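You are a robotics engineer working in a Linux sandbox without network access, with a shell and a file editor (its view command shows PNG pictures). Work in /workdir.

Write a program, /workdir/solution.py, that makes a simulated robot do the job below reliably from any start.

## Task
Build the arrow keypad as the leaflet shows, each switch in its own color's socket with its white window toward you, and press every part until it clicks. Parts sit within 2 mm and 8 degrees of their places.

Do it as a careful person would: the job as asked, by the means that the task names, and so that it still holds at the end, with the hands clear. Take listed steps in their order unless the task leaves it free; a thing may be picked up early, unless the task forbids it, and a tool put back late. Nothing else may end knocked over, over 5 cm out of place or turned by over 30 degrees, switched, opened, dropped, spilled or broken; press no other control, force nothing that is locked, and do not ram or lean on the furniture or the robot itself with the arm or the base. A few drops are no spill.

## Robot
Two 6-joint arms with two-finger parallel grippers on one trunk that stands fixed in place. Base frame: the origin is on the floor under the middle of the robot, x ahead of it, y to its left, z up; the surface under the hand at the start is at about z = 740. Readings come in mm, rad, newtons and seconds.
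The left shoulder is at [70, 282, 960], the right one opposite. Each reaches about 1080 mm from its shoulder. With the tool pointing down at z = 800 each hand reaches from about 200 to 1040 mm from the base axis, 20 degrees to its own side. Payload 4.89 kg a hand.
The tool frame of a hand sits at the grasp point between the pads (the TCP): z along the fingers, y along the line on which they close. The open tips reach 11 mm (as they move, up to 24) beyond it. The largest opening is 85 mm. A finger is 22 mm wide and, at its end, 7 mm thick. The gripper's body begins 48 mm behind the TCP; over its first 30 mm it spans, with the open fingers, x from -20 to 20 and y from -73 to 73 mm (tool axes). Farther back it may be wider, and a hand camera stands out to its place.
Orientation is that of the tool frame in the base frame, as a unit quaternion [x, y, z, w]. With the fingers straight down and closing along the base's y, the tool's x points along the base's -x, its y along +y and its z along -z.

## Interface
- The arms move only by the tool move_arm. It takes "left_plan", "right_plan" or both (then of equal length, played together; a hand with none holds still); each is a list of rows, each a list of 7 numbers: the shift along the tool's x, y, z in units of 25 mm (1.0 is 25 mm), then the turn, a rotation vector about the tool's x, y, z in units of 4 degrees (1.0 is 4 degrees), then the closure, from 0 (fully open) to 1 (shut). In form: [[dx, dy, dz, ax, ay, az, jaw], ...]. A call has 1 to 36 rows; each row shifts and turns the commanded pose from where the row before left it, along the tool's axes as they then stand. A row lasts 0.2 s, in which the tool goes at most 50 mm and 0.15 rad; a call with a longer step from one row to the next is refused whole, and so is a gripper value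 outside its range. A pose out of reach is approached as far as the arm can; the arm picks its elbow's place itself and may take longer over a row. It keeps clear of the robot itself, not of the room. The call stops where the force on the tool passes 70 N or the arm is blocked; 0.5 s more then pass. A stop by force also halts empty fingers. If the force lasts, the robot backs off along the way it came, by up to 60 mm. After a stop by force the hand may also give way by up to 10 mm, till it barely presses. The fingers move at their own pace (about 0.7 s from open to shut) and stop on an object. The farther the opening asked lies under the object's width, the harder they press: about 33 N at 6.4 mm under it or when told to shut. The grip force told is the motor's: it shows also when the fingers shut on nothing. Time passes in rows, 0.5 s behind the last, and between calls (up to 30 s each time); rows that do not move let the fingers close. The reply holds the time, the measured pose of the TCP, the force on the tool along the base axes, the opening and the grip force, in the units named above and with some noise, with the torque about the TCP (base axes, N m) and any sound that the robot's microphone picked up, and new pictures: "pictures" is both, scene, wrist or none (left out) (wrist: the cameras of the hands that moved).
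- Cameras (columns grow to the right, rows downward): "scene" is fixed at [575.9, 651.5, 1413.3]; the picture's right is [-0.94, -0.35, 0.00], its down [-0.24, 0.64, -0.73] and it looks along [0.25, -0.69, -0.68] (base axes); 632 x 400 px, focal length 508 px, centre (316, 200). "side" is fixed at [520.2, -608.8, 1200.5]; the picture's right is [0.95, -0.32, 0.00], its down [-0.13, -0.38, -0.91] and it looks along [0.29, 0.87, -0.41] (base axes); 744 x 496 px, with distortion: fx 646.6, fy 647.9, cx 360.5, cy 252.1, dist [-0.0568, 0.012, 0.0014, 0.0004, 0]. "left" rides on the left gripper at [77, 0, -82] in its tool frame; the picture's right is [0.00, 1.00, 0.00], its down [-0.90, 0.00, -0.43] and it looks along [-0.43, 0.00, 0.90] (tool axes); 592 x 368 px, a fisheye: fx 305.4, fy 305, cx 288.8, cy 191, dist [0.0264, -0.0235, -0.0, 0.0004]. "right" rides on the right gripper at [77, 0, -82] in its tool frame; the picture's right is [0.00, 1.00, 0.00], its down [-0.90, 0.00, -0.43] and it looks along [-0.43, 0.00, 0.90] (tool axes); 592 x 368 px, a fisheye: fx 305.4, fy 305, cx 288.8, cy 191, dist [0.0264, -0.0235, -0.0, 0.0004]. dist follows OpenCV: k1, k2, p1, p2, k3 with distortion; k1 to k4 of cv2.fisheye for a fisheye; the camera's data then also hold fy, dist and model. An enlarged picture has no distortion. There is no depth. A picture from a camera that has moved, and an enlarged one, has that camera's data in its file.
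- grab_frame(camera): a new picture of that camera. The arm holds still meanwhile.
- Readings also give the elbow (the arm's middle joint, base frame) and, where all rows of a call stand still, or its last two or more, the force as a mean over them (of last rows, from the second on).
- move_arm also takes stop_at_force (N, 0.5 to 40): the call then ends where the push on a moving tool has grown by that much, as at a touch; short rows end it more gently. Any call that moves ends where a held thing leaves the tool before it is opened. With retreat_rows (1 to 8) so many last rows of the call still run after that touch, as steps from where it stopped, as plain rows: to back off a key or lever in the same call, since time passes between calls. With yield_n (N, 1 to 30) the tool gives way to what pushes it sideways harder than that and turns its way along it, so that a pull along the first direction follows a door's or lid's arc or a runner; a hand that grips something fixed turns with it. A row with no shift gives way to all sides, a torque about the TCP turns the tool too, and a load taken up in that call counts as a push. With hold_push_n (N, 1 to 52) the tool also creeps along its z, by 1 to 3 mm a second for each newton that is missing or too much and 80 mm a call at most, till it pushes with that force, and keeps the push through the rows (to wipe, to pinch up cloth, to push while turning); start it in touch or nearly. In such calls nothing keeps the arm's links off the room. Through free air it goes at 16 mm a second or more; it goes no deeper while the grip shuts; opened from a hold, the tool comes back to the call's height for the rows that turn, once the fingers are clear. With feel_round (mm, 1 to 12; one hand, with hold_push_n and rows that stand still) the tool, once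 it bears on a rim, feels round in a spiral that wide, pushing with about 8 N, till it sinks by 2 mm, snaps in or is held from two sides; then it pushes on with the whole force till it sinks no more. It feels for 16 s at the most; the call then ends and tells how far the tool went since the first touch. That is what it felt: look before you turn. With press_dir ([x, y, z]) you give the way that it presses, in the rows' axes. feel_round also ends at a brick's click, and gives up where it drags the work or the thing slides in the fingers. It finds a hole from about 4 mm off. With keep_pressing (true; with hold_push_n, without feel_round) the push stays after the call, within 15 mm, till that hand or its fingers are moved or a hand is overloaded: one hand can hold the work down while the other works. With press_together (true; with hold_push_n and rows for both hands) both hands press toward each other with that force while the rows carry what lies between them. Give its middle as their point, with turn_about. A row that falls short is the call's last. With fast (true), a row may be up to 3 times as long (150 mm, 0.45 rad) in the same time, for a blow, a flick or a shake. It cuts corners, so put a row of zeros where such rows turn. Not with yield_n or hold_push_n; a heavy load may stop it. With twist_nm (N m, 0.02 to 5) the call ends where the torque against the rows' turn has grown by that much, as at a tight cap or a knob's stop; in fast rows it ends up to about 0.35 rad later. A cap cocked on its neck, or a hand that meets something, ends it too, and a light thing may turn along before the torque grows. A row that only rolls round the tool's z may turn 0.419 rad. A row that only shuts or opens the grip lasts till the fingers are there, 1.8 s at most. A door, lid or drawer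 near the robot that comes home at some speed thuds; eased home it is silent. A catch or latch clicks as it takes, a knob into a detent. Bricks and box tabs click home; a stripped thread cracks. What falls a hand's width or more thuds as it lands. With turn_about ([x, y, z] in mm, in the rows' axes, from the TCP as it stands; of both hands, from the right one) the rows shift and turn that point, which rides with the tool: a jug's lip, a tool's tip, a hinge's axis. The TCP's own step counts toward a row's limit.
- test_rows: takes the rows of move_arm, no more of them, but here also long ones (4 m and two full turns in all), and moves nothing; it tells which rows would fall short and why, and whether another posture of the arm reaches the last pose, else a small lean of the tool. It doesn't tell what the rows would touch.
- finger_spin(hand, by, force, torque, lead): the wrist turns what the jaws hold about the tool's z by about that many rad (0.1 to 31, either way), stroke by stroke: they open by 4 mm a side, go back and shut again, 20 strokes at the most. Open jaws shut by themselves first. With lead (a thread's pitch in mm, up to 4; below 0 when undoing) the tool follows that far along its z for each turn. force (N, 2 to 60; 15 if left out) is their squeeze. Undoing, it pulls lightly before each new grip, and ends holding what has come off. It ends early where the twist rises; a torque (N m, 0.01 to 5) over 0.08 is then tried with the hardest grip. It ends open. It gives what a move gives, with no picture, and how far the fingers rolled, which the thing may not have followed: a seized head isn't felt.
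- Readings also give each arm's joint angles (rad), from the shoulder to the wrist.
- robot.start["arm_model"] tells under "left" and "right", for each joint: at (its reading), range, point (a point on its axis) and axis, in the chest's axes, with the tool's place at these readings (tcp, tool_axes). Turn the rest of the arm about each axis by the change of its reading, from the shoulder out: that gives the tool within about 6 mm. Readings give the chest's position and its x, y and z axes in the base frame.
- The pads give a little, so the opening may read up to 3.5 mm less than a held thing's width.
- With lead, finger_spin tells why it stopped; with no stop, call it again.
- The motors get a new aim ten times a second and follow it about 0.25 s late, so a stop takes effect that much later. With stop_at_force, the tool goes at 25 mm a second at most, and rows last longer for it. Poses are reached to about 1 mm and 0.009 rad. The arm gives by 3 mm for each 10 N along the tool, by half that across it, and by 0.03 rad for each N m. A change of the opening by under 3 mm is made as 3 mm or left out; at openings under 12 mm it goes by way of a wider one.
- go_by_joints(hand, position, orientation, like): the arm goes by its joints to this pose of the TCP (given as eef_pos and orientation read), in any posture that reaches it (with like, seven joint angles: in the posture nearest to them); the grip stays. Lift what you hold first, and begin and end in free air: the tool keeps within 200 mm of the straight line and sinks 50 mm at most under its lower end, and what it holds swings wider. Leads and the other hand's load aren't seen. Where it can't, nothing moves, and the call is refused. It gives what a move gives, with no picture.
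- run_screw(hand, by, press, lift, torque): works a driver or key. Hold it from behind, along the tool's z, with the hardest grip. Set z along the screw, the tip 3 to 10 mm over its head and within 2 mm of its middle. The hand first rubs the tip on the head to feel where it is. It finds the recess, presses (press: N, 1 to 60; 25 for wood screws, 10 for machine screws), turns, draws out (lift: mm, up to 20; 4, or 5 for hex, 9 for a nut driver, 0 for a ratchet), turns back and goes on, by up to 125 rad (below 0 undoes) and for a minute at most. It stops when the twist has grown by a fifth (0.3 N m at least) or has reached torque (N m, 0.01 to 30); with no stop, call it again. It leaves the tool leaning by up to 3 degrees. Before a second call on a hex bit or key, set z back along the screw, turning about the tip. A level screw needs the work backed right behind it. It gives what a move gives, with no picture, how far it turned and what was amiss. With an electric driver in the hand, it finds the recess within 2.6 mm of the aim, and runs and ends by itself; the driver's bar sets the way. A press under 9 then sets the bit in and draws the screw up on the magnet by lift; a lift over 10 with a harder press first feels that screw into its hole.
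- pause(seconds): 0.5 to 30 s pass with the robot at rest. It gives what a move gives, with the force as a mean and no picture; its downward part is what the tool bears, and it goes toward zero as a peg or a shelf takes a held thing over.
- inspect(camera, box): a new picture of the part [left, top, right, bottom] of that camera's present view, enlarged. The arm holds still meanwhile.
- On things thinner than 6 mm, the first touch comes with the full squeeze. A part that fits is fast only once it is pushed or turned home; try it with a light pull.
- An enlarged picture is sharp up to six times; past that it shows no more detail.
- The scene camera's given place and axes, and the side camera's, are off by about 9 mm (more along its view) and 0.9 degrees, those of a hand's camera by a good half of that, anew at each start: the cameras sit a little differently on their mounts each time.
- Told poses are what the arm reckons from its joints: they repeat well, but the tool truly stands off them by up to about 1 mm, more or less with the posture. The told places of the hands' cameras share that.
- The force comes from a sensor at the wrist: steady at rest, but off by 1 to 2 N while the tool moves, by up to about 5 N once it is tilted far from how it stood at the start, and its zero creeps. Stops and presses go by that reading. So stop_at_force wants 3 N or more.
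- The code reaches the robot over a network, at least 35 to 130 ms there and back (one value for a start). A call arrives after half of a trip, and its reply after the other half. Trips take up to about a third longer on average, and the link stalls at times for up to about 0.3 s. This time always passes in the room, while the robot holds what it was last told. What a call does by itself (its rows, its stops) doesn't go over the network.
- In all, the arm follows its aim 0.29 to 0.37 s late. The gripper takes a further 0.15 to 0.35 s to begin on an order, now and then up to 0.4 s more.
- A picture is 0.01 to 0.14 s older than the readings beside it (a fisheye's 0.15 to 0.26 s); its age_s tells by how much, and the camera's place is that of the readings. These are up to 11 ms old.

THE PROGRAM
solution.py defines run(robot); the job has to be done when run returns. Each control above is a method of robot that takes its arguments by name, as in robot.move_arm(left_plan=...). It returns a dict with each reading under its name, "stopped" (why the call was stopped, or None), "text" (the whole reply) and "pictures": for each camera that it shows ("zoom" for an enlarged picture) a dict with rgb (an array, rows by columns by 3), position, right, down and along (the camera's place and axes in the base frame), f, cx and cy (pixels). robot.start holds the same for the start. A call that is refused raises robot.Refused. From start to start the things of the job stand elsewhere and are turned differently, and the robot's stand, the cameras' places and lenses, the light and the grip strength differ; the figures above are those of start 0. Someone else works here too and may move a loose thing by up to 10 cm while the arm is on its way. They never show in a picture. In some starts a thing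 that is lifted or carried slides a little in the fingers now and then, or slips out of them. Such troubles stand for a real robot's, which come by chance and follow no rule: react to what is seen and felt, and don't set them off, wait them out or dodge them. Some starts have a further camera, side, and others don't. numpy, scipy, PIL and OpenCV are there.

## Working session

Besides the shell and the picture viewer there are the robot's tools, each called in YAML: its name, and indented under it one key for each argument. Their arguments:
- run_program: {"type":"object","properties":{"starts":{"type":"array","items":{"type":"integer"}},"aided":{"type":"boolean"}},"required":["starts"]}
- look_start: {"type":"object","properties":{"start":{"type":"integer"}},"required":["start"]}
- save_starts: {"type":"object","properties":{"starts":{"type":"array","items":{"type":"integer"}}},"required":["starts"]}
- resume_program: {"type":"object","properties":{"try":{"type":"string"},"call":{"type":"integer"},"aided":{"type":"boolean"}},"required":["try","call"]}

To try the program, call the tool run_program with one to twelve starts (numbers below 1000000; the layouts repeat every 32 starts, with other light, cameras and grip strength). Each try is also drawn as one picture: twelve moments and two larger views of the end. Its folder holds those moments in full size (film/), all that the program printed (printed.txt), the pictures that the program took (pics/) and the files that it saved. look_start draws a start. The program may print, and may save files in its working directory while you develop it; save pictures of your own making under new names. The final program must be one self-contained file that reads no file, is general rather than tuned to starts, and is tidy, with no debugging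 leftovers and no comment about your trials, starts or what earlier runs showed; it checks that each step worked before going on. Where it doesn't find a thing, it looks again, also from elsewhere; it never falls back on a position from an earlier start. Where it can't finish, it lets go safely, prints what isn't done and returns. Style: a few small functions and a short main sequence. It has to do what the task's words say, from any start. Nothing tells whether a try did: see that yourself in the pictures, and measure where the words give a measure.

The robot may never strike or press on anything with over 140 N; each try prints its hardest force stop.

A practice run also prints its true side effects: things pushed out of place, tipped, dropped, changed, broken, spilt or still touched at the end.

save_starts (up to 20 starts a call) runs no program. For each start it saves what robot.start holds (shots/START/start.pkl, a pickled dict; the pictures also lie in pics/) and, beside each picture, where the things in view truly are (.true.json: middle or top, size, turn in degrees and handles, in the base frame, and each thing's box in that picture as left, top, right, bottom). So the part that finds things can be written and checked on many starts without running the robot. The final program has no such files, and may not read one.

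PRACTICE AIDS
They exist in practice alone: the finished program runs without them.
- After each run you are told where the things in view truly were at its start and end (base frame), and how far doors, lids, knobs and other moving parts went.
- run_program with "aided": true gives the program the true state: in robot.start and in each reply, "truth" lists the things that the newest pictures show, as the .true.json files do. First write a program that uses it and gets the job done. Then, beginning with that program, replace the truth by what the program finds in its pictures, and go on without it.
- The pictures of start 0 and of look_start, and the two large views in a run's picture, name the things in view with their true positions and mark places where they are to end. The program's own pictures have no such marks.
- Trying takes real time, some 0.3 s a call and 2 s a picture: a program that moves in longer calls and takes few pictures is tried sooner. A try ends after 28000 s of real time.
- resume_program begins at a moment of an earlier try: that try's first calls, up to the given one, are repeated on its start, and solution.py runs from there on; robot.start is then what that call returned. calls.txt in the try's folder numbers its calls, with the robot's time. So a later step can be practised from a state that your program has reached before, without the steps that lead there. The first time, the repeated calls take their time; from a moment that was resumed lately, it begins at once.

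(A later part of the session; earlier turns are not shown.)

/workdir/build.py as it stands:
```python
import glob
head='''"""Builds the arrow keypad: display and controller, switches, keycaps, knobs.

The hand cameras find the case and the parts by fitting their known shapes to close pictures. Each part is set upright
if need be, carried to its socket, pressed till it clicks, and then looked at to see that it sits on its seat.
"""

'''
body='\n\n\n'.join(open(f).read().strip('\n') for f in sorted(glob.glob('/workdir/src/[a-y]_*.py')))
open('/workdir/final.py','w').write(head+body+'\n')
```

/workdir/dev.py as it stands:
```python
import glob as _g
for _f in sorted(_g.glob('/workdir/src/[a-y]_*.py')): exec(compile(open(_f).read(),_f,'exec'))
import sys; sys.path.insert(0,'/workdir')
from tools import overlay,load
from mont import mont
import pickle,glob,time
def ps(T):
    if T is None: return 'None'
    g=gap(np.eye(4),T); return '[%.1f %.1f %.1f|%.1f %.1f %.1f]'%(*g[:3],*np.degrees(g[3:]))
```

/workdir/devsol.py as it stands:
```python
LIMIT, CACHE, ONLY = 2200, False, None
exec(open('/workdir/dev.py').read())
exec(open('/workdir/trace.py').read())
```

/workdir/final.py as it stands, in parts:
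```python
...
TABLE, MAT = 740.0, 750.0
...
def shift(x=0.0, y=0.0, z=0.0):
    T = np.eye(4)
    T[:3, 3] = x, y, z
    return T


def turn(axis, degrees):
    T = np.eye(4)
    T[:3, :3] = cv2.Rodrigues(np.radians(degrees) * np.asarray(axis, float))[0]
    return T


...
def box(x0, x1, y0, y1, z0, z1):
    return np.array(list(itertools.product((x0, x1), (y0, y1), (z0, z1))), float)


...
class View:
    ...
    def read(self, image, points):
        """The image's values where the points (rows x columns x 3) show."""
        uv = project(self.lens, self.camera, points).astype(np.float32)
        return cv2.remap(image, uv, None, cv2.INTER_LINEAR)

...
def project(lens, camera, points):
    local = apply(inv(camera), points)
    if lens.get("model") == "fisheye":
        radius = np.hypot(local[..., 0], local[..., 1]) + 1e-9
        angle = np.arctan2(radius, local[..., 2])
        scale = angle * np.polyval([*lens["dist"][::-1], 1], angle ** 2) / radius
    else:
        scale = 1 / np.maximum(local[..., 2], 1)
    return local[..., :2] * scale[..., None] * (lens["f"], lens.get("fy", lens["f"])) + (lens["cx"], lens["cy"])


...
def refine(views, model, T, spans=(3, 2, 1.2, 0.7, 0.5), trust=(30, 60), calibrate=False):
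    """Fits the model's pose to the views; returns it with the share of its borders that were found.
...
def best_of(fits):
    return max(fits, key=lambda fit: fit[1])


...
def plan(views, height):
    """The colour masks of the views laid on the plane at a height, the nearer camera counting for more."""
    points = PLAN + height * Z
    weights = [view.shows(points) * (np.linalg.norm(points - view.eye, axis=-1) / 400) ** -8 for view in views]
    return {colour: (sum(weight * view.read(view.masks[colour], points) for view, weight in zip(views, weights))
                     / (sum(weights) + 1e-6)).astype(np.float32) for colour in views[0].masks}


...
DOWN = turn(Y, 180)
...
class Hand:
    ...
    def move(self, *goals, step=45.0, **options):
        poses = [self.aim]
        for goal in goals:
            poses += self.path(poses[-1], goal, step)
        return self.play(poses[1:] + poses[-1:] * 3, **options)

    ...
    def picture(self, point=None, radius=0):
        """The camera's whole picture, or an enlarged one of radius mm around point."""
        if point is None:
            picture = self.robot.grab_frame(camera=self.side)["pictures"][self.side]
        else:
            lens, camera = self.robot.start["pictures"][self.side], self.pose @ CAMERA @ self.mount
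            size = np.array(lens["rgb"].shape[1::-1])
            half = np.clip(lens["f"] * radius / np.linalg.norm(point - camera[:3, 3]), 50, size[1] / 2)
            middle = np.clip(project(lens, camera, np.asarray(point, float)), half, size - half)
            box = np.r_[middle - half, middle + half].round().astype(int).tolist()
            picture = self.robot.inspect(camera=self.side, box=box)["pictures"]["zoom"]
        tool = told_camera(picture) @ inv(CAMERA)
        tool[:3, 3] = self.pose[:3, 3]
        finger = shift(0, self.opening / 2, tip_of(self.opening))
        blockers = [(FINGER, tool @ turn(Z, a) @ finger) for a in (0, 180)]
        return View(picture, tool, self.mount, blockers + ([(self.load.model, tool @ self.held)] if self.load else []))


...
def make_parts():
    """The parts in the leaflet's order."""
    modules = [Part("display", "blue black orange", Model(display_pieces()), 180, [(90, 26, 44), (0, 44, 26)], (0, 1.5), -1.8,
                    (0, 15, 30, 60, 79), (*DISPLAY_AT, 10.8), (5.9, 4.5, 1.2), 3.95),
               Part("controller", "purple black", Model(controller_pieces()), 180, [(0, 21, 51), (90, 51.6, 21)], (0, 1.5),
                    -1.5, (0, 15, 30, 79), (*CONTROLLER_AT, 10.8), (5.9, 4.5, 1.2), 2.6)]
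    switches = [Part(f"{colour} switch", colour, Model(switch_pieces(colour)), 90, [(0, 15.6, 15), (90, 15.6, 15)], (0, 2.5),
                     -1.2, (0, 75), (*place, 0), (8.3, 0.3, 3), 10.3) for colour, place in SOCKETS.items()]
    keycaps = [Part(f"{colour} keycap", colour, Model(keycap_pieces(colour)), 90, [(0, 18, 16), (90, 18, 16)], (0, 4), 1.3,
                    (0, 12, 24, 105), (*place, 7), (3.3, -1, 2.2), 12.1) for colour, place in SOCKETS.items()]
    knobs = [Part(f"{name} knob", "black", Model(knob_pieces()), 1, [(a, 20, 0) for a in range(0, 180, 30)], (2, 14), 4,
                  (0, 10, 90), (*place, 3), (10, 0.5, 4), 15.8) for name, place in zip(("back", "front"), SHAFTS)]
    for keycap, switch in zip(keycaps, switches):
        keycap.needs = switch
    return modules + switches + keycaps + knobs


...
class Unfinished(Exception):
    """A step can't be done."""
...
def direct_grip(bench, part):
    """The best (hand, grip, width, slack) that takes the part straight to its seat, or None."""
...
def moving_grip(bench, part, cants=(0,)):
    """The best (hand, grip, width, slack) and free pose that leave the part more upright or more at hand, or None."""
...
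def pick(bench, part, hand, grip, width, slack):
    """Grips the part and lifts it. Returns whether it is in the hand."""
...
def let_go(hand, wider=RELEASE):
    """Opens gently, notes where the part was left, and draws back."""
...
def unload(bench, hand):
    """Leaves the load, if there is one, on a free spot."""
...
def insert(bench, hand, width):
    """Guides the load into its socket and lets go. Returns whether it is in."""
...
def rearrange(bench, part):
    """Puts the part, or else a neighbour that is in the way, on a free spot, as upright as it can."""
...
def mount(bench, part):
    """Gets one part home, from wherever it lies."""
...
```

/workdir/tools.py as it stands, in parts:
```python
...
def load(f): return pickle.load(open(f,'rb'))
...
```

```bash
cd /workdir; sed -n 950,1443p final.py
```

```text
        case.pose = guess
        views = self.look(hand, guess[:3, 3], 100, (8, 48, 48, 8) if calibrate else (30, 30), 200, case)
        for x, y in ((0, 0), (10, 0), (-10, 0), (0, 10), (0, -10)) if len(views) > 1 + calibrate else ():
            for view in views:
                view.camera = view.tool @ CAMERA @ hand.mount
            case.pose, found = refine(views, case.model, shift(x, y) @ guess, spans, calibrate=calibrate)
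            if found > 0.6:
                spot = apply(case.pose, BARE_PLATE)
                felt = self.touch(hand, spot) if calibrate else None
                if felt is not None and abs(felt - spot[2]) < 5:
                    start = shift(z=felt - spot[2]) @ case.pose
                    case.pose = refine(views, case.model, start, spans[4:], ((5, 5, 0.01), 2), True)[0]
                hand.mount = inv(views[0].tool @ CAMERA) @ views[0].camera
                return True
        return False

    def find_case(self, calibrate=False):
        """Looks for the case, and with calibrate measures on it how both cameras sit."""
        for attempt in range(4):
            views = self.survey(attempt)
            guess = self.spot_case(views) if views else None
            if guess is not None:
                first = self.nearest_hand(guess[:3, 3])
                others = [hand for hand in self.hands if calibrate and hand is not first]
                if self.measure_case(first, guess, calibrate) and all(
                        self.measure_case(hand, self.case.pose, True) for hand in others):
                    return
        self.case.pose = None
        raise Unfinished("the case was not found")

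    def refind_case(self, hand):
        if self.case.pose is None or not self.measure_case(hand, self.case.pose):
            self.find_case()

    def identify(self, place, wanted):
        """Looks closely at a place and notes the pose of the one of the wanted parts that lies there, if any."""
        radius, hand = max(part.model.radius for part in wanted) + 16, self.nearest_hand(place)
        for leans, enough in (((35, 35), 0.74), ((22, 40, 40, 40), 0.66), ((30, 45, 45), 0.62)):
            views = self.look(hand, place, radius, leans)
            if not views:
                break
            (part, T), score = recognise(views, wanted, place)
            aimed, place = place, apply(T, part.model.centre)
            if score > enough and np.linalg.norm(place - aimed) < 20:
                spin = np.degrees(np.arctan2(-T[2, 0], T[2, 1])) if tilt_of(T) > 3 else -yaw_of(T)
                part.pose = T @ turn(Z, spin * part.round)
                return True
            if score < (0.4 if len(views) < 3 else 0.55) or not TABLE < place[2] < MAT + 60:
                break
        return False

    def find_parts(self, attempt=0):
        """Surveys the table, identifies the parts that are new, and forgets those that have gone."""
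        views, looked, doubted = self.survey(attempt), [], []
        self.find_fixtures(views)
        parts = [part for part in self.parts if not part.done and all(part is not hand.load for hand in self.hands)]
        found = list(blobs(views, {part.colours[0] for part in parts} | {"black"}, self.work_area(attempt > 1)))
        for part in parts:
            if part.pose is not None and not any(
                    view.explained(points, part.colours[:1], [(part.model, part.pose)], 2).sum() >= LEAST_CELLS
                    for colour, view, points in found if colour == part.colours[0]):
                doubted.append((part, part.centre))
                part.pose = None
        for part, place in doubted:
            self.identify(place, [part])
        found.sort(key=lambda blob: (blob[0] == "black", np.linalg.norm(blob[2][0] - blob[1].eye)))
        for colour, view, points in found:
            wanted = [part for part in parts if part.pose is None
                      and (colour == part.colours[0] or (colour == "black" and attempt > 0))]
            points = points[~view.explained(points, [colour], self.loose(), 4)]
            if wanted and len(points) >= LEAST_CELLS:
                place = points.mean(0)
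                if all(its != colour or np.linalg.norm(place - other) > 15 for its, other in looked):
                    looked.append((colour, place))
                    self.identify(place, wanted)

    def locate(self, part):
        """Finds a part anew: where it was last, else anywhere. If it lies on the case, the case is measured too."""
        place, part.pose = None if part.pose is None else part.centre, None
        if place is not None:
            self.identify(place, [part])
        for attempt in range(3):
            if part.pose is None:
                self.find_parts(attempt)
        if part.pose is None:
            raise Unfinished("it was not found")
        if self.case.model.distance(self.case.pose, [part.centre - 18 * Z, part.centre - 5 * Z]).min() < 4:
            self.refind_case(self.busy)


# ---------------------------------------------------------------- choosing grips

HOVER, RELEASE, WIDEST_FIRM_GRIP = 35, 5, 50
PUSH_DRIFT = 0.4  # mm that the hand gives outward under a hard push


def slack_at(bench, hand, tool, width, part):
    """How much wider than width the fingers may be on their way to a grip; 0 if they can't get there."""
    way, slack = [tool @ shift(z=-back) for back in (0, 8, 20, HOVER)], 0
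    for wider in (5, 8, 12, 18) if bench.fits(hand, [tool, shift(z=25) @ tool], width, part) else ():
        if not bench.fits(hand, way, width + wider, part):
            break
        slack = wider
    return slack


def seat_for(bench, hand, part, grip, width, margin=0.0):
    """The part's pose on the case, if the hand can bring it there in this grip."""
    seats = [bench.case.pose @ part.seat @ turn(Z, spin) for spin in range(0, 360, 30 if part.round else 360)]
    seats = [seat for seat in seats
             if bench.fits(hand, [seat @ shift(z=z) @ grip for z in (2.5, 8, HOVER)], width + RELEASE, part, margin)]
    return min(seats, key=lambda seat: abs(hand.roll(seat @ grip) - hand.roll(bench.case.pose @ turn(Z, 90) @ DOWN)),
               default=None)


def direct_grip(bench, part):
    """The best (hand, grip, width, slack) that takes the part straight to its seat, or None."""
    options = []
    for hand, (grip, width) in itertools.product(bench.hands, part.straight_grips() if tilt_of(part.pose) < 60 else ()):
        slack = width < WIDEST_FIRM_GRIP and slack_at(bench, hand, part.pose @ grip, width, part)
        seat = seat_for(bench, hand, part, grip, width) if slack else None
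        if seat is not None:
            rolls = abs(hand.roll(part.pose @ grip)) + abs(hand.roll(seat @ grip))
            merit = (2 * min(slack, 12) - 0.02 * rolls - 0.3 * width + 2 * (hand is bench.busy)
                     - 40 * max(hand.stretch(seat @ grip) - 0.85, 0) - 8 * part.tried.count((hand, str(grip))))
            options.append(((hand, grip, width, slack), merit))
    return best_of(options)[0] if options else None


def resting(part, attitude):
    """The part's pose when it lies in this attitude on z = 0, with its middle over the origin."""
    return shift(*-apply(attitude, part.model.centre)[:2], -apply(attitude, part.model.corners)[:, 2].min()) @ attitude


def resting_place(bench, hand, part, grip, width, rest, spots):
    """A pose on one of the free spots at which the hand can leave the part, or None."""
    for spot in spots:
        poses = [shift(*spot) @ turn(Z, heading) @ rest for heading in range(0, 360, 30)]
        for T in sorted(poses, key=lambda T: hand.stretch(T @ grip) + abs(hand.roll(T @ grip)) / 1000):
            if slack_at(bench, hand, T @ grip, width, part) >= 8:
                return T
    return None


def moving_grip(bench, part, cants=(0,)):
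    """The best (hand, grip, width, slack) and free pose that leave the part more upright or more at hand, or None."""
    spots, options = bench.free_spots((2 * part.model.radius,) * 2, part.centre, part), []
    spots = np.roll(spots, -(len(part.tried) // 4), axis=0)
    floor = apply(part.pose, part.model.corners)[:, 2].min()
    tilts = [tilt for tilt in part.rests if tilt < max(tilt_of(part.pose) - 30, 1)]
    for grip, width, cover in [(*straight, 1.2) for straight in part.straight_grips()] + list(part.slanted_grips(cants)):
        balls, radii = gripper_balls(width + RELEASE)
        balls = apply(grip, balls)
        if (apply(part.pose, balls)[:, 2] - radii).min() < floor - 0.5 or (part.pose @ grip)[2, 2] > -0.4:
            continue
        rests = [(rank, turn(grip[:3, 1], sign * tilt)) for rank, tilt in enumerate(tilts) for sign in (1, -1)]
        for rank, attitude in rests + [(len(tilts) + 4, rotated(part.pose))]:
            rest = resting(part, attitude)
            if (apply(rest, balls)[:, 2] - radii).min() > -0.5:
                lean = max(angle((T @ grip)[:3, 2], -Z) for T in (part.pose, rest))
                options.append((25 * rank + 0.5 * lean - 60 * cover + 0.3 * width, len(options), grip, width, rest))
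                break
    hands = sorted(bench.hands, key=lambda hand: hand is not bench.nearest_hand(part.centre))
    for (_, _, grip, width, rest), hand in itertools.product(sorted(options), hands):
        slack = (hand, str(grip)) not in part.tried and slack_at(bench, hand, part.pose @ grip, width, part)
        place = resting_place(bench, hand, part, grip, width, rest, spots) if slack else None
        if place is not None:
            return (hand, grip, width, slack), place
    return None


# ---------------------------------------------------------------- handling

def pick(bench, part, hand, grip, width, slack):
    """Grips the part and lifts it. Returns whether it is in the hand."""
    part.tried.append((hand, str(grip)))
    hand.open_to(width + min(slack, 11))
    if not bench.travel(hand, part.pose @ grip @ shift(z=-HOVER)):
        return False
    view = bench.view(hand, apply(part.pose, (*part.middle, 4)), min(part.model.radius + 12, 70))
    T, found = refine([view], part.model, part.pose, (2, 1.2, 0.7, 0.5), (0.7, 1))
    part.unseen = found < 0.45 and not part.unseen
    if part.unseen:
        return False
    if found > 0.45:
        part.pose = T
    hand.move(part.pose @ grip, step=15, stop_at_force=6)
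    if apart(hand.pose, part.pose @ grip)[0] < 2.5:
        hand.grip(width + 2)
        hand.grip(0)
        if -1.7 < hand.opening - width < 1:
            x, _, z = (inv(hand.pose) @ part.pose @ grip)[:3, 3]
            hand.load, hand.held, part.pose = part, shift(x, 0, z) @ inv(grip), None
            hand.move(shift(z=25) @ hand.aim, step=10)
            return still_holds(hand, width)
        hand.grip(width + slack / 2 + 2.5)
    hand.move(hand.aim @ shift(z=-HOVER), step=15)
    return False


def still_holds(hand, width):
    """Whether the load is still between the fingers; if not, the hand is free again."""
    if hand.opening < width - 6:
        hand.load = None
    return bool(hand.load)


def let_go(hand, wider=RELEASE):
    """Opens gently, notes where the part was left, and draws back."""
    part, hand.load = hand.load, None
    part.pose, width = hand.pose @ hand.held, hand.opening
    for opening in sorted({RELEASE - 1.5, wider}):
        hand.grip(width + opening)
    hand.move(hand.aim @ shift(z=-HOVER), step=8)


def sight_load(hand, view):
    """Measures in a view how the load sits in the fingers. Returns whether it was made out."""
    model, guess = hand.load.model, view.tool @ hand.held
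    T, found = refine([view], model, guess, (2, 1.2, 0.7, 0.5, 0.5), (1, 2))
    if found < 0.7:
        pads = view.tool @ shift(z=18)
        slid = [pads @ shift(x, 0, z) @ turn(Y, pitch) @ inv(pads) @ guess
                for x, z in ((0, 0), (0, 3), (3, 0), (-3, 0), (0, 6)) for pitch in (0, -15, 15)]
        other, more = best_of(refine([view], model, start, (3, 2, 1.2, 0.7, 0.5), (2, 6)) for start in slid)
        if more > found + 0.12:
            T, found = other, more
    if found > 0.35:
        hand.held = inv(view.tool) @ T
    return found > 0.35


def set_down(bench, hand, place, width):
    """Lowers the load to a free pose till it touches, and lets go. Returns whether it got there."""
    if not (bench.travel(hand, shift(z=25) @ place @ inv(hand.held)) and still_holds(hand, width)):
        return False
    if hand.load is not bench.case:
        sight_load(hand, bench.view(hand, apply(hand.pose @ hand.held, hand.load.model.centre), 45))
    tool = place @ inv(hand.held)
    if hand.move(shift(z=6) @ tool, step=10, stop_at_force=6):
        hand.move(shift(z=-0.8) @ tool, step=1, stop_at_force=3)
    if hand.pose[2, 3] > tool[2, 3] + 8:
        hand.move(shift(z=25) @ hand.aim, step=10)
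        return False
    let_go(hand, 8)
    return True


def unload(bench, hand):
    """Leaves the load, if there is one, on a free spot."""
    for attempt in range(3):
        if hand.load and still_holds(hand, 10):
            part, grip, width = hand.load, inv(hand.held), hand.opening
            spots = bench.free_spots((2 * part.model.radius,) * 2, hand.pose[:3, 3], part)[attempt:]
            rests = [resting(part, turn(grip[:3, 1], tilt)) for tilt in sorted(range(-180, 180, 15), key=abs)]
            places = (resting_place(bench, hand, part, grip, width, rest, spots) for rest in rests)
            place = next((place for place in places if place is not None), None)
            if place is not None:
                set_down(bench, hand, place, width)
    if hand.load:
        raise Unfinished(f"there is no place to put the {hand.load.name}")


# ---------------------------------------------------------------- building

def sight_case(bench, view):
    """Corrects the case's pose from a close view. Returns whether it was made out."""
    model, pose = bench.case.model, bench.case.pose
    T, found = refine([view], model, pose, (3, 2, 1.2, 0.7, 0.5, 0.5), ((2, 2, 1), (0.3, 0.3, 2)))
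    if found < 0.55:
        T, found = best_of(refine([view], model, shift(x, y) @ pose, (8, 6, 4, 3, 2, 1.2, 0.7, 0.5), ((9, 9, 1), (0.3, 0.3, 9)))
                           for x in (-9, 0, 9) for y in (-9, 0, 9))
    if found > 0.55:
        bench.case.pose = T
    return found > 0.55


def push_in(hand, seat, width):
    """Pushes the load into its socket, wiggling it where it catches. Returns whether it has entered."""
    part, heard = hand.load, hand.clicks

    def height():
        return (inv(seat) @ hand.pose @ hand.held)[2, 3]

    if part.guided > part.inside:
        seat = seat @ shift(y=-PUSH_DRIFT)
    hand.move(seat @ shift(z=part.entry + 1.5) @ inv(hand.held), step=6)
    hand.move(seat @ shift(z=part.guided) @ inv(hand.held), step=1.5, pressing=True, stop_at_force=20)
    hand.move(hand.pose, step=3)
    for wiggle in (0, 0.7, 1.4):
        if hand.clicks == heard and still_holds(hand, width) and part.inside < height() < part.entry + 2:
            hand.push(23, wiggle)
    return hand.clicks > heard or (still_holds(hand, width) and height() < part.entry - 1)


def insert(bench, hand, width):
    """Guides the load into its socket and lets go. Returns whether it is in."""
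    part = hand.load
    for attempt in range(4):
        seat = seat_for(bench, hand, part, inv(hand.held), width, -1.5)
        arrived = seat is not None and bench.travel(hand, seat @ shift(z=part.entry + 11) @ inv(hand.held))
        if not (still_holds(hand, width) and arrived):
            return False
        view, held, on_case = bench.view(hand, apply(seat, 10 * Z), 55), hand.held, inv(bench.case.pose) @ seat
        sight_load(hand, view)
        if not sight_case(bench, view):
            bench.refind_case(hand)
        elif max(apart(held, hand.held)) < 3 or attempt:
            if push_in(hand, bench.case.pose @ on_case, width):
                let_go(hand)
                return True
            hand.move(hand.aim @ shift(z=-14), step=7)
    return False


def press(bench, part, firmly):
    """Presses the part in its socket with the closed fingertips; firmly: harder, wiggling, and on its high end."""
    size = np.ptp(part.model.corners[:, :2], axis=0)
    ends = [shift(*side * 0.3 * size * (size > 40)) for side in (-1, 1)]
    spot = max((part.pose @ end for end in ends), key=lambda T: T[2, 3]) if firmly and tilt_of(part.pose) > 2 else part.pose
    spot = shift(*apply(spot, part.top * Z) + tip_of(0) * Z) @ rotated(bench.case.pose)
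    tops = [(hand, spot @ turn(Z, spin) @ DOWN) for hand in bench.hands for spin in range(0, 360, 90)]
    tops = [(hand, top) for hand, top in tops if bench.fits(hand, [top @ shift(z=1), top @ shift(z=-HOVER)], 0, part)]
    if tops:
        hand, top = min(tops, key=lambda option: (option[0] is not bench.busy, apart(option[0].aim, option[1])[1]))
        hand.open_to(0)
        if bench.travel(hand, top @ shift(z=-15)):
            hand.move(top @ shift(z=-0.5), step=8, stop_at_force=6)
            hand.push(*(36, 0.8) if firmly else (26, 0))
        hand.move(top @ shift(z=-HOVER), step=15)


def height_in_socket(bench, part):
    """How far the part's highest end stands above its seat; infinite if it isn't in its socket the right way round."""
    T = inv(bench.case.pose @ part.seat) @ part.pose
    if np.hypot(*T[:2, 3]) < 2.5 and tilt_of(T) < 12 and (part.round or abs(yaw_of(T)) < 8) and T[2, 3] < part.entry:
        return T[2, 3] + 0.5 * part.model.radius * np.sin(np.radians(tilt_of(T)))
    return np.inf


def looks_seated(bench, part):
    """Whether a close look, or else a few from other sides, show the part on its seat."""
    for leans, enough in (((35,), 0.4), ((20, 45, 45), 0.25)):
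        views = bench.look(bench.busy, part.centre, 50, leans, but=part)
        if views and sight_case(bench, views[0]):
            seat = bench.case.pose @ part.seat @ turn(Z, part.round * yaw_of(inv(bench.case.pose) @ part.pose))
            T, found = refine(views, part.model, seat, (3, 2, 1.2, 0.7, 0.5), ((0.1, 0.1, 3), 1))
            if found > enough:
                part.pose = T
                return height_in_socket(bench, part) < 1.5
    return False


def clicks(bench):
    return sum(hand.clicks for hand in bench.hands)


def stroke(bench, part, start, way):
    """Sweeps the closed fingertips from a point along a level way, if a hand fits. Returns whether it did."""
    heading = np.degrees(np.arctan2(way[1], way[0]))
    leans = [np.eye(4)] + [turn(apply(turn(Z, side), X), lean) for lean in (18, 32) for side in range(0, 360, 45)]
    for lean, spin, hand in itertools.product(leans, (90, 270, 0, 180), bench.hands):
        tool = shift(*start) @ lean @ turn(Z, heading + spin) @ shift(z=tip_of(0)) @ DOWN
        if (bench.fits(hand, [shift(z=z) @ tool for z in (0, 10, HOVER)], 0)
                and bench.fits(hand, [shift(*share * way) @ tool for share in np.linspace(0, 1, 6)], 0, part)):
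            hand.open_to(0)
            if bench.travel(hand, shift(z=HOVER) @ tool):
                if hand.move(tool, step=8, stop_at_force=6):
                    hand.move(shift(*way) @ tool, step=5, stop_at_force=10)
                part.pose = shift(*(hand.pose - tool)[:2, 3]) @ part.pose
                hand.move(shift(z=HOVER) @ hand.aim, step=15)
                return True
    return False


def shove(bench, part):
    """Slides the part out of a tight corner; by choice to a place where the fingers are sure to get at it."""
    pose, centre, outline = part.pose, part.centre, apply(part.pose, part.model.edges[::4, :3])
    levels = np.linspace(outline[:, 2].min() + 3, outline[:, 2].max() - 3, 4)
    outline[:, 2] = np.maximum(outline[:, 2], levels[0])
    tries = [(True, levels[0])] + [(False, level) for level in levels]
    for (choosy, level), length, heading in itertools.product(tries, (45, 75), (180, 150, 210, 120, 240, 90, 270)):
        along = apply(turn(Z, heading), X)
        if all(bench.room(outline + step * along, but=part) > -1 for step in range(10, length, 10)):
            part.pose = shift(*(length - 10) * along) @ pose
            helps = not choosy or direct_grip(bench, part) or moving_grip(bench, part)
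            part.pose = pose
            behind = centre + (((outline - centre) @ along).min() - 17) * along
            if helps and stroke(bench, part, (*behind[:2], level), length * along):
                return
    raise Unfinished("the fingers can't get at it")


def rearrange(bench, part):
    """Puts the part, or else a neighbour that is in the way, on a free spot, as upright as it can."""
    bench.find_parts()
    if part.pose is None:
        return
    near = [(np.linalg.norm(other.centre - part.centre) - other.model.radius, other)
            for other in bench.parts if other.pose is not None and not other.done]
    near.sort(key=lambda pair: (pair[1] is not part, pair[0]))
    for cants, (distance, thing) in itertools.product(((0,), (-8, 8), (-15, 15)), near):
        plan = distance < part.model.radius + 40 and moving_grip(bench, thing, cants)
        if plan:
            (hand, _, width, _), place = plan
            if pick(bench, thing, *plan[0]):
                set_down(bench, hand, place, width)
            return unload(bench, hand)
    shove(bench, part)


def square_case(bench):
    """Sees that the case lies flat, faces the robot and is in easy reach; else moves it to a free spot."""
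    case, facing = bench.case, turn(Z, -90)
    grips = [grip for pitch in (0, -10, 10, -20, 20) for grip in case.straight_grips(pitch)]
    for attempt in range(5):
        bench.squared = case.pose
        seats = [[seat_for(bench, hand, part, *grip) for hand in bench.hands for grip in part.straight_grips()]
                 for part in bench.parts if not part.done]
        in_reach = all(any(seat is not None for seat in choices) for choices in seats)
        if tilt_of(case.pose) < 0.8 and abs(yaw_of(inv(facing) @ case.pose)) < 5 and in_reach:
            return
        places = [shift(*spot + CASE_HEIGHT * Z) @ facing for spot in bench.free_spots((104, 172), case.centre, case)]
        for place, (grip, width), hand in itertools.product(places[attempt // 2:], grips, bench.hands):
            slack = min(slack_at(bench, hand, T @ grip, width, case) for T in (case.pose, place))
            if slack:
                if pick(bench, case, hand, grip, width, slack):
                    set_down(bench, hand, place, width)
                unload(bench, hand)
                break
        bench.refind_case(bench.busy)


def bring(bench, part):
    """Takes the part to its socket, or else to a better place to take it from. Returns whether it is in its socket."""
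    if bench.squared is None or max(apart(bench.squared, bench.case.pose)) > 5:
        square_case(bench)
    plan = direct_grip(bench, part)
    if not plan:
        rearrange(bench, part)
        return False
    done = pick(bench, part, *plan) and insert(bench, plan[0], plan[2])
    unload(bench, plan[0])
    return done


def mount(bench, part):
    """Gets one part home, from wherever it lies."""
    if part.needs and not part.needs.done:
        raise Unfinished(f"the {part.needs.name} is missing")
    heard, presses = clicks(bench), 0
    for attempt in range(20):
        if attempt or part.tried or part.pose is None:
            bench.locate(part)
        height = height_in_socket(bench, part)
        if (height < 1.5 and clicks(bench) > heard) or (height < 0.8 and presses > 1):
            return bench.case.take(part)
        if np.isinf(height) or presses > 3:
            heard, presses = clicks(bench), 0
            if not bring(bench, part):
                continue
        if clicks(bench) == heard or presses:
            press(bench, part, presses > 0)
        presses += 1
        if clicks(bench) > heard and looks_seated(bench, part):
            return bench.case.take(part)
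    raise Unfinished("it didn't go home")


def build(bench, refused):
    """Mounts the parts in the leaflet's order; one that can't be mounted is put down and left out."""
    for part in bench.parts:
        try:
            mount(bench, part)
        except (Unfinished, refused) as trouble:
            print(f"The {part.name} is not mounted: {trouble}.")
            for hand in bench.hands:
                unload(bench, hand)
            if bench.case.pose is None:
                return


def run(robot):
    bench = Bench(robot)
    try:
        bench.find_case(calibrate=True)
        bench.find_parts()
        build(bench, robot.Refused)
    except (Unfinished, robot.Refused) as trouble:
        print(f"Stopped: {trouble}.")
    for hand in bench.hands:
        bench.park(hand, 300)
    missing = [part.name for part in bench.parts if not part.done]
    print("Not done: " + ", ".join(missing) if missing else "The keypad is built.")
```

```bash
cd /workdir; rm -rf runs/023*/pics; cat ed.py; awk 'length>125{print FILENAME": "FNR": "$0}' src/*.py; python3 - <<'E'
import ast,re
src=open('final.py').read()
t=ast.parse(src)
top={n.name for n in t.body if isinstance(n,(ast.FunctionDef,ast.ClassDef))}
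for n in t.body:
    if isinstance(n,ast.Assign):
        for m in ast.walk(n.targets[0]):
            if isinstance(m,ast.Name): top.add(m.id)
# shadowing
for f in ast.walk(t):
    if isinstance(f,ast.FunctionDef):
        st={m.id for m in ast.walk(f) if isinstance(m,ast.Name) and isinstance(m.ctx,ast.Store)}|{a.arg for a in f.args.args}
        if st&top: print('shadow',f.name,st&top)
        ld={m.id for m in ast.walk(f) if isinstance(m,ast.Name) and isinstance(m.ctx,ast.Load)}
        un=st-ld-{'_','self'}
        if un: print('unused',f.name,un)
for name in sorted(top|{f.name for f in ast.walk(t) if isinstance(f,ast.FunctionDef)}):
    if len(re.findall(r'\b'+name+r'\b',src))<2: print('once',name)
E
```

```text
def sub(f,a,b):
    f='/workdir/'+(f if '.' in f else __import__('glob').glob('/workdir/src/'+f+'_*.py')[0][9:])
    s=open(f).read(); assert s.count(a)==1,(f,s.count(a),a); open(f,'w').write(s.replace(a,b))
def between(f,a,b,new):
    f='/workdir/'+(f if '.' in f else __import__('glob').glob('/workdir/src/'+f+'_*.py')[0][9:])
    s=open(f).read(); i=s.index(a); j=s.index(b,i+1) if b else len(s); open(f,'w').write(s[:i]+new+s[j:])
src/e_parts.py: 43:         for (direction, width, length), side, pitch, cant in itertools.product(self.faces, (-90, 90), range(-180, 180, 6), cants):
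src/e_parts.py: 44:             base = shift(*self.middle, np.mean(self.band)) @ turn(Z, direction + side) @ DOWN @ turn(Y, pitch) @ turn(X, cant)
src/e_parts.py: 63:     modules = [Part("display", "blue black orange", Model(display_pieces()), 180, [(90, 26, 44), (0, 44, 26)], (0, 1.5), -1.8,
src/f_bench.py: 17:                    discs((38, -10), (38, 1), at=(-105, 362), sides=12), box(103, 400, 222, 800, -10, 6), box(112, 400, 238, 800, 0, 56),
src/g_actions.py: 183:         T, found = best_of(refine([view], model, shift(x, y) @ pose, (8, 6, 4, 3, 2, 1.2, 0.7, 0.5), ((9, 9, 1), (0.3, 0.3, 9)))
shadow project {'angle'}
shadow refine {'mount'}
shadow rearrange {'plan'}
shadow bring {'plan'}
shadow __init__ {'mount'}
shadow picture {'box'}
once run
```

```bash
cd /workdir; cp -r src src_023; python3 - <<'E'
from ed import *
import glob
def anyf(a,b):
    fs=[f for f in glob.glob('/workdir/src/*.py') if a in open(f).read()]
    assert len(fs)==1,(a,fs)
    s=open(fs[0]).read(); assert s.count(a)==1,a
    open(fs[0],'w').write(s.replace(a,b))
anyf('''        for (direction, width, length), side, pitch, cant in itertools.product(self.faces, (-90, 90), range(-180, 180, 6), cants):
            base = shift(*self.middle, np.mean(self.band)) @ turn(Z, direction + side) @ DOWN @ turn(Y, pitch) @ turn(X, cant)
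''','''        middle, pitches = shift(*self.middle, np.mean(self.band)), range(-180, 180, 6)
        for (direction, width, length), side, pitch, cant in itertools.product(self.faces, (-90, 90), pitches, cants):
            base = middle @ turn(Z, direction + side) @ DOWN @ turn(Y, pitch) @ turn(X, cant)
''')
anyf('''[(90, 26, 44), (0, 44, 26)], (0, 1.5), -1.8,
                    (0, 15, 30, 60, 79),''','''[(90, 26, 44), (0, 44, 26)],
                    (0, 1.5), -1.8, (0, 15, 30, 60, 79),''')
anyf('''[(0, 21, 51), (90, 51.6, 21)], (0, 1.5),
                    -1.5, (0, 15, 30, 79),''','''[(0, 21, 51), (90, 51.6, 21)],
                    (0, 1.5), -1.5, (0, 15, 30, 79),''')
anyf('''box(103, 400, 222, 800, -10, 6), box(112, 400, 238, 800, 0, 56),
                   box(135''','''box(103, 400, 222, 800, -10, 6),
                   box(112, 400, 238, 800, 0, 56), box(135''')
anyf('''        T, found = best_of(refine([view], model, shift(x, y) @ pose, (8, 6, 4, 3, 2, 1.2, 0.7, 0.5), ((9, 9, 1), (0.3, 0.3, 9)))
                           for x in (-9, 0, 9) for y in (-9, 0, 9))
''','''        starts = [shift(x, y) @ pose for x in (-9, 0, 9) for y in (-9, 0, 9)]
        T, found = best_of(refine([view], model, start, (8, 6, 4, 3, 2, 1.2, 0.7, 0.5), ((9, 9, 1), (0.3, 0.3, 9)))
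                           for start in starts)
''')
anyf('''        angle = np.arctan2(radius, local[..., 2])
        scale = angle * np.polyval([*lens["dist"][::-1], 1], angle ** 2) / radius''','''        theta = np.arctan2(radius, local[..., 2])
        scale = theta * np.polyval([*lens["dist"][::-1], 1], theta ** 2) / radius''')
anyf('''            box = np.r_[middle - half, middle + half].round().astype(int).tolist()
            picture = self.robot.inspect(camera=self.side, box=box)''','''            corners = np.r_[middle - half, middle + half].round().astype(int).tolist()
            picture = self.robot.inspect(camera=self.side, box=corners)''')
anyf('''        plan = distance < part.model.radius + 40 and moving_grip(bench, thing, cants)
        if plan:
            (hand, _, width, _), place = plan
            if pick(bench, thing, *plan[0]):''','''        choice = distance < part.model.radius + 40 and moving_grip(bench, thing, cants)
        if choice:
            (hand, grip, width, slack), place = choice
            if pick(bench, thing, hand, grip, width, slack):''')
anyf('''    plan = direct_grip(bench, part)
    if not plan:
        rearrange(bench, part)
        return False
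    done = pick(bench, part, *plan) and insert(bench, plan[0], plan[2])
    unload(bench, plan[0])
''','''    choice = direct_grip(bench, part)
    if not choice:
        rearrange(bench, part)
        return False
    hand, grip, width, slack = choice
    done = pick(bench, part, hand, grip, width, slack) and insert(bench, hand, width)
    unload(bench, hand)
''')
anyf('''def mount(bench, part):''','''def install(bench, part):''')
anyf('''            mount(bench, part)
''','''            install(bench, part)
''')
anyf('''    """Leaves the load, if there is one, on a free spot."""''','''    """Leaves the load, if there is one, on a free spot; failing that, gently on what lies below."""''')
anyf('''    if hand.load:
        raise Unfinished(f"there is no place to put the {hand.load.name}")
''','''    if hand.load:
        hand.move(shift(z=TABLE - hand.aim[2, 3]) @ hand.aim, step=4, stop_at_force=4)
        let_go(hand)
''')
E
grep -n "mount\b\|'mount'\|\"mount\"" dev.py trace.py devsol.py | head; python3 build.py; awk 'length>125{print FNR": "$0}' final.py; python3 -c "import final" && cp final.py solution.py; wc -l solution.py; grep -n "open(\|pickle\|import " solution.py
```

```text
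trace.py:52:_wrap(Bench,'measure_case',lambda r,b,h,*a:'%s %s %s mount %s'%(r,h.side,ps(b.case.pose),ps(h.mount)))
trace.py:60:_wrap(_G,'mount',None,lambda b,p:'==== '+p.name)
trace.py:85:            for h,m in zip(b.hands,S['mounts']): h.mount=m
trace.py:93:        pickle.dump(dict(mat=b.mat,leaflet=b.leaflet,case=b.case.pose,mounts=[h.mount for h in b.hands],parts=[p.pose for p in b.parts]),open('state_%s.pkl'%b.key,'wb'))
trace.py:95:_mount=mount
trace.py:96:def mount(b,p):
trace.py:97:    if ONLY is None or any(w in p.name for w in ONLY): _mount(b,p)
1447 solution.py
7:import itertools
8:import re
10:import cv2
11:import numpy as np
12:from scipy.spatial import ConvexHull
13:from scipy.spatial.transform import Rotation
```

```bash
cd /workdir; sed -i "s/_wrap(_G,'mount'/_wrap(_G,'install'/; s/^_mount=mount/_mount=install/; s/^def mount(b,p)/def install(b,p)/" trace.py; sed -n 56,62p trace.py; sed -n 93,99p trace.py
```

```text
class Watchdog(Exception): pass
def _dog(*a,**k):
    if time.time()-_t0>LIMIT: raise Watchdog('time')
_wrap(Hand,'picture',_dog)
_wrap(_G,'install',None,lambda b,p:'==== '+p.name)
_wrap(_G,'pick',lambda r,b,p,h,*a:'w%.1f'%h.opening+('' if r else ' FAILED'),lambda b,p,h,g,w,s:'%s %s w%.0f slack %d lean %.0f roll %.0f'%(p.name,h.side,w,s,angle((p.pose@g)[:3,2],-Z),h.roll(p.pose@g)))
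_wrap(Hand,'grip',lambda r,h,o:'closed w%.1f'%h.opening if o==0 else None)
        pickle.dump(dict(mat=b.mat,leaflet=b.leaflet,case=b.case.pose,mounts=[h.mount for h in b.hands],parts=[p.pose for p in b.parts]),open('state_%s.pkl'%b.key,'wb'))
Bench.find_case,Bench.find_parts=_find_case,_find_parts
_mount=install
def install(b,p):
    if ONLY is None or any(w in p.name for w in ONLY): _mount(b,p)
_run=run
def run(robot):
```

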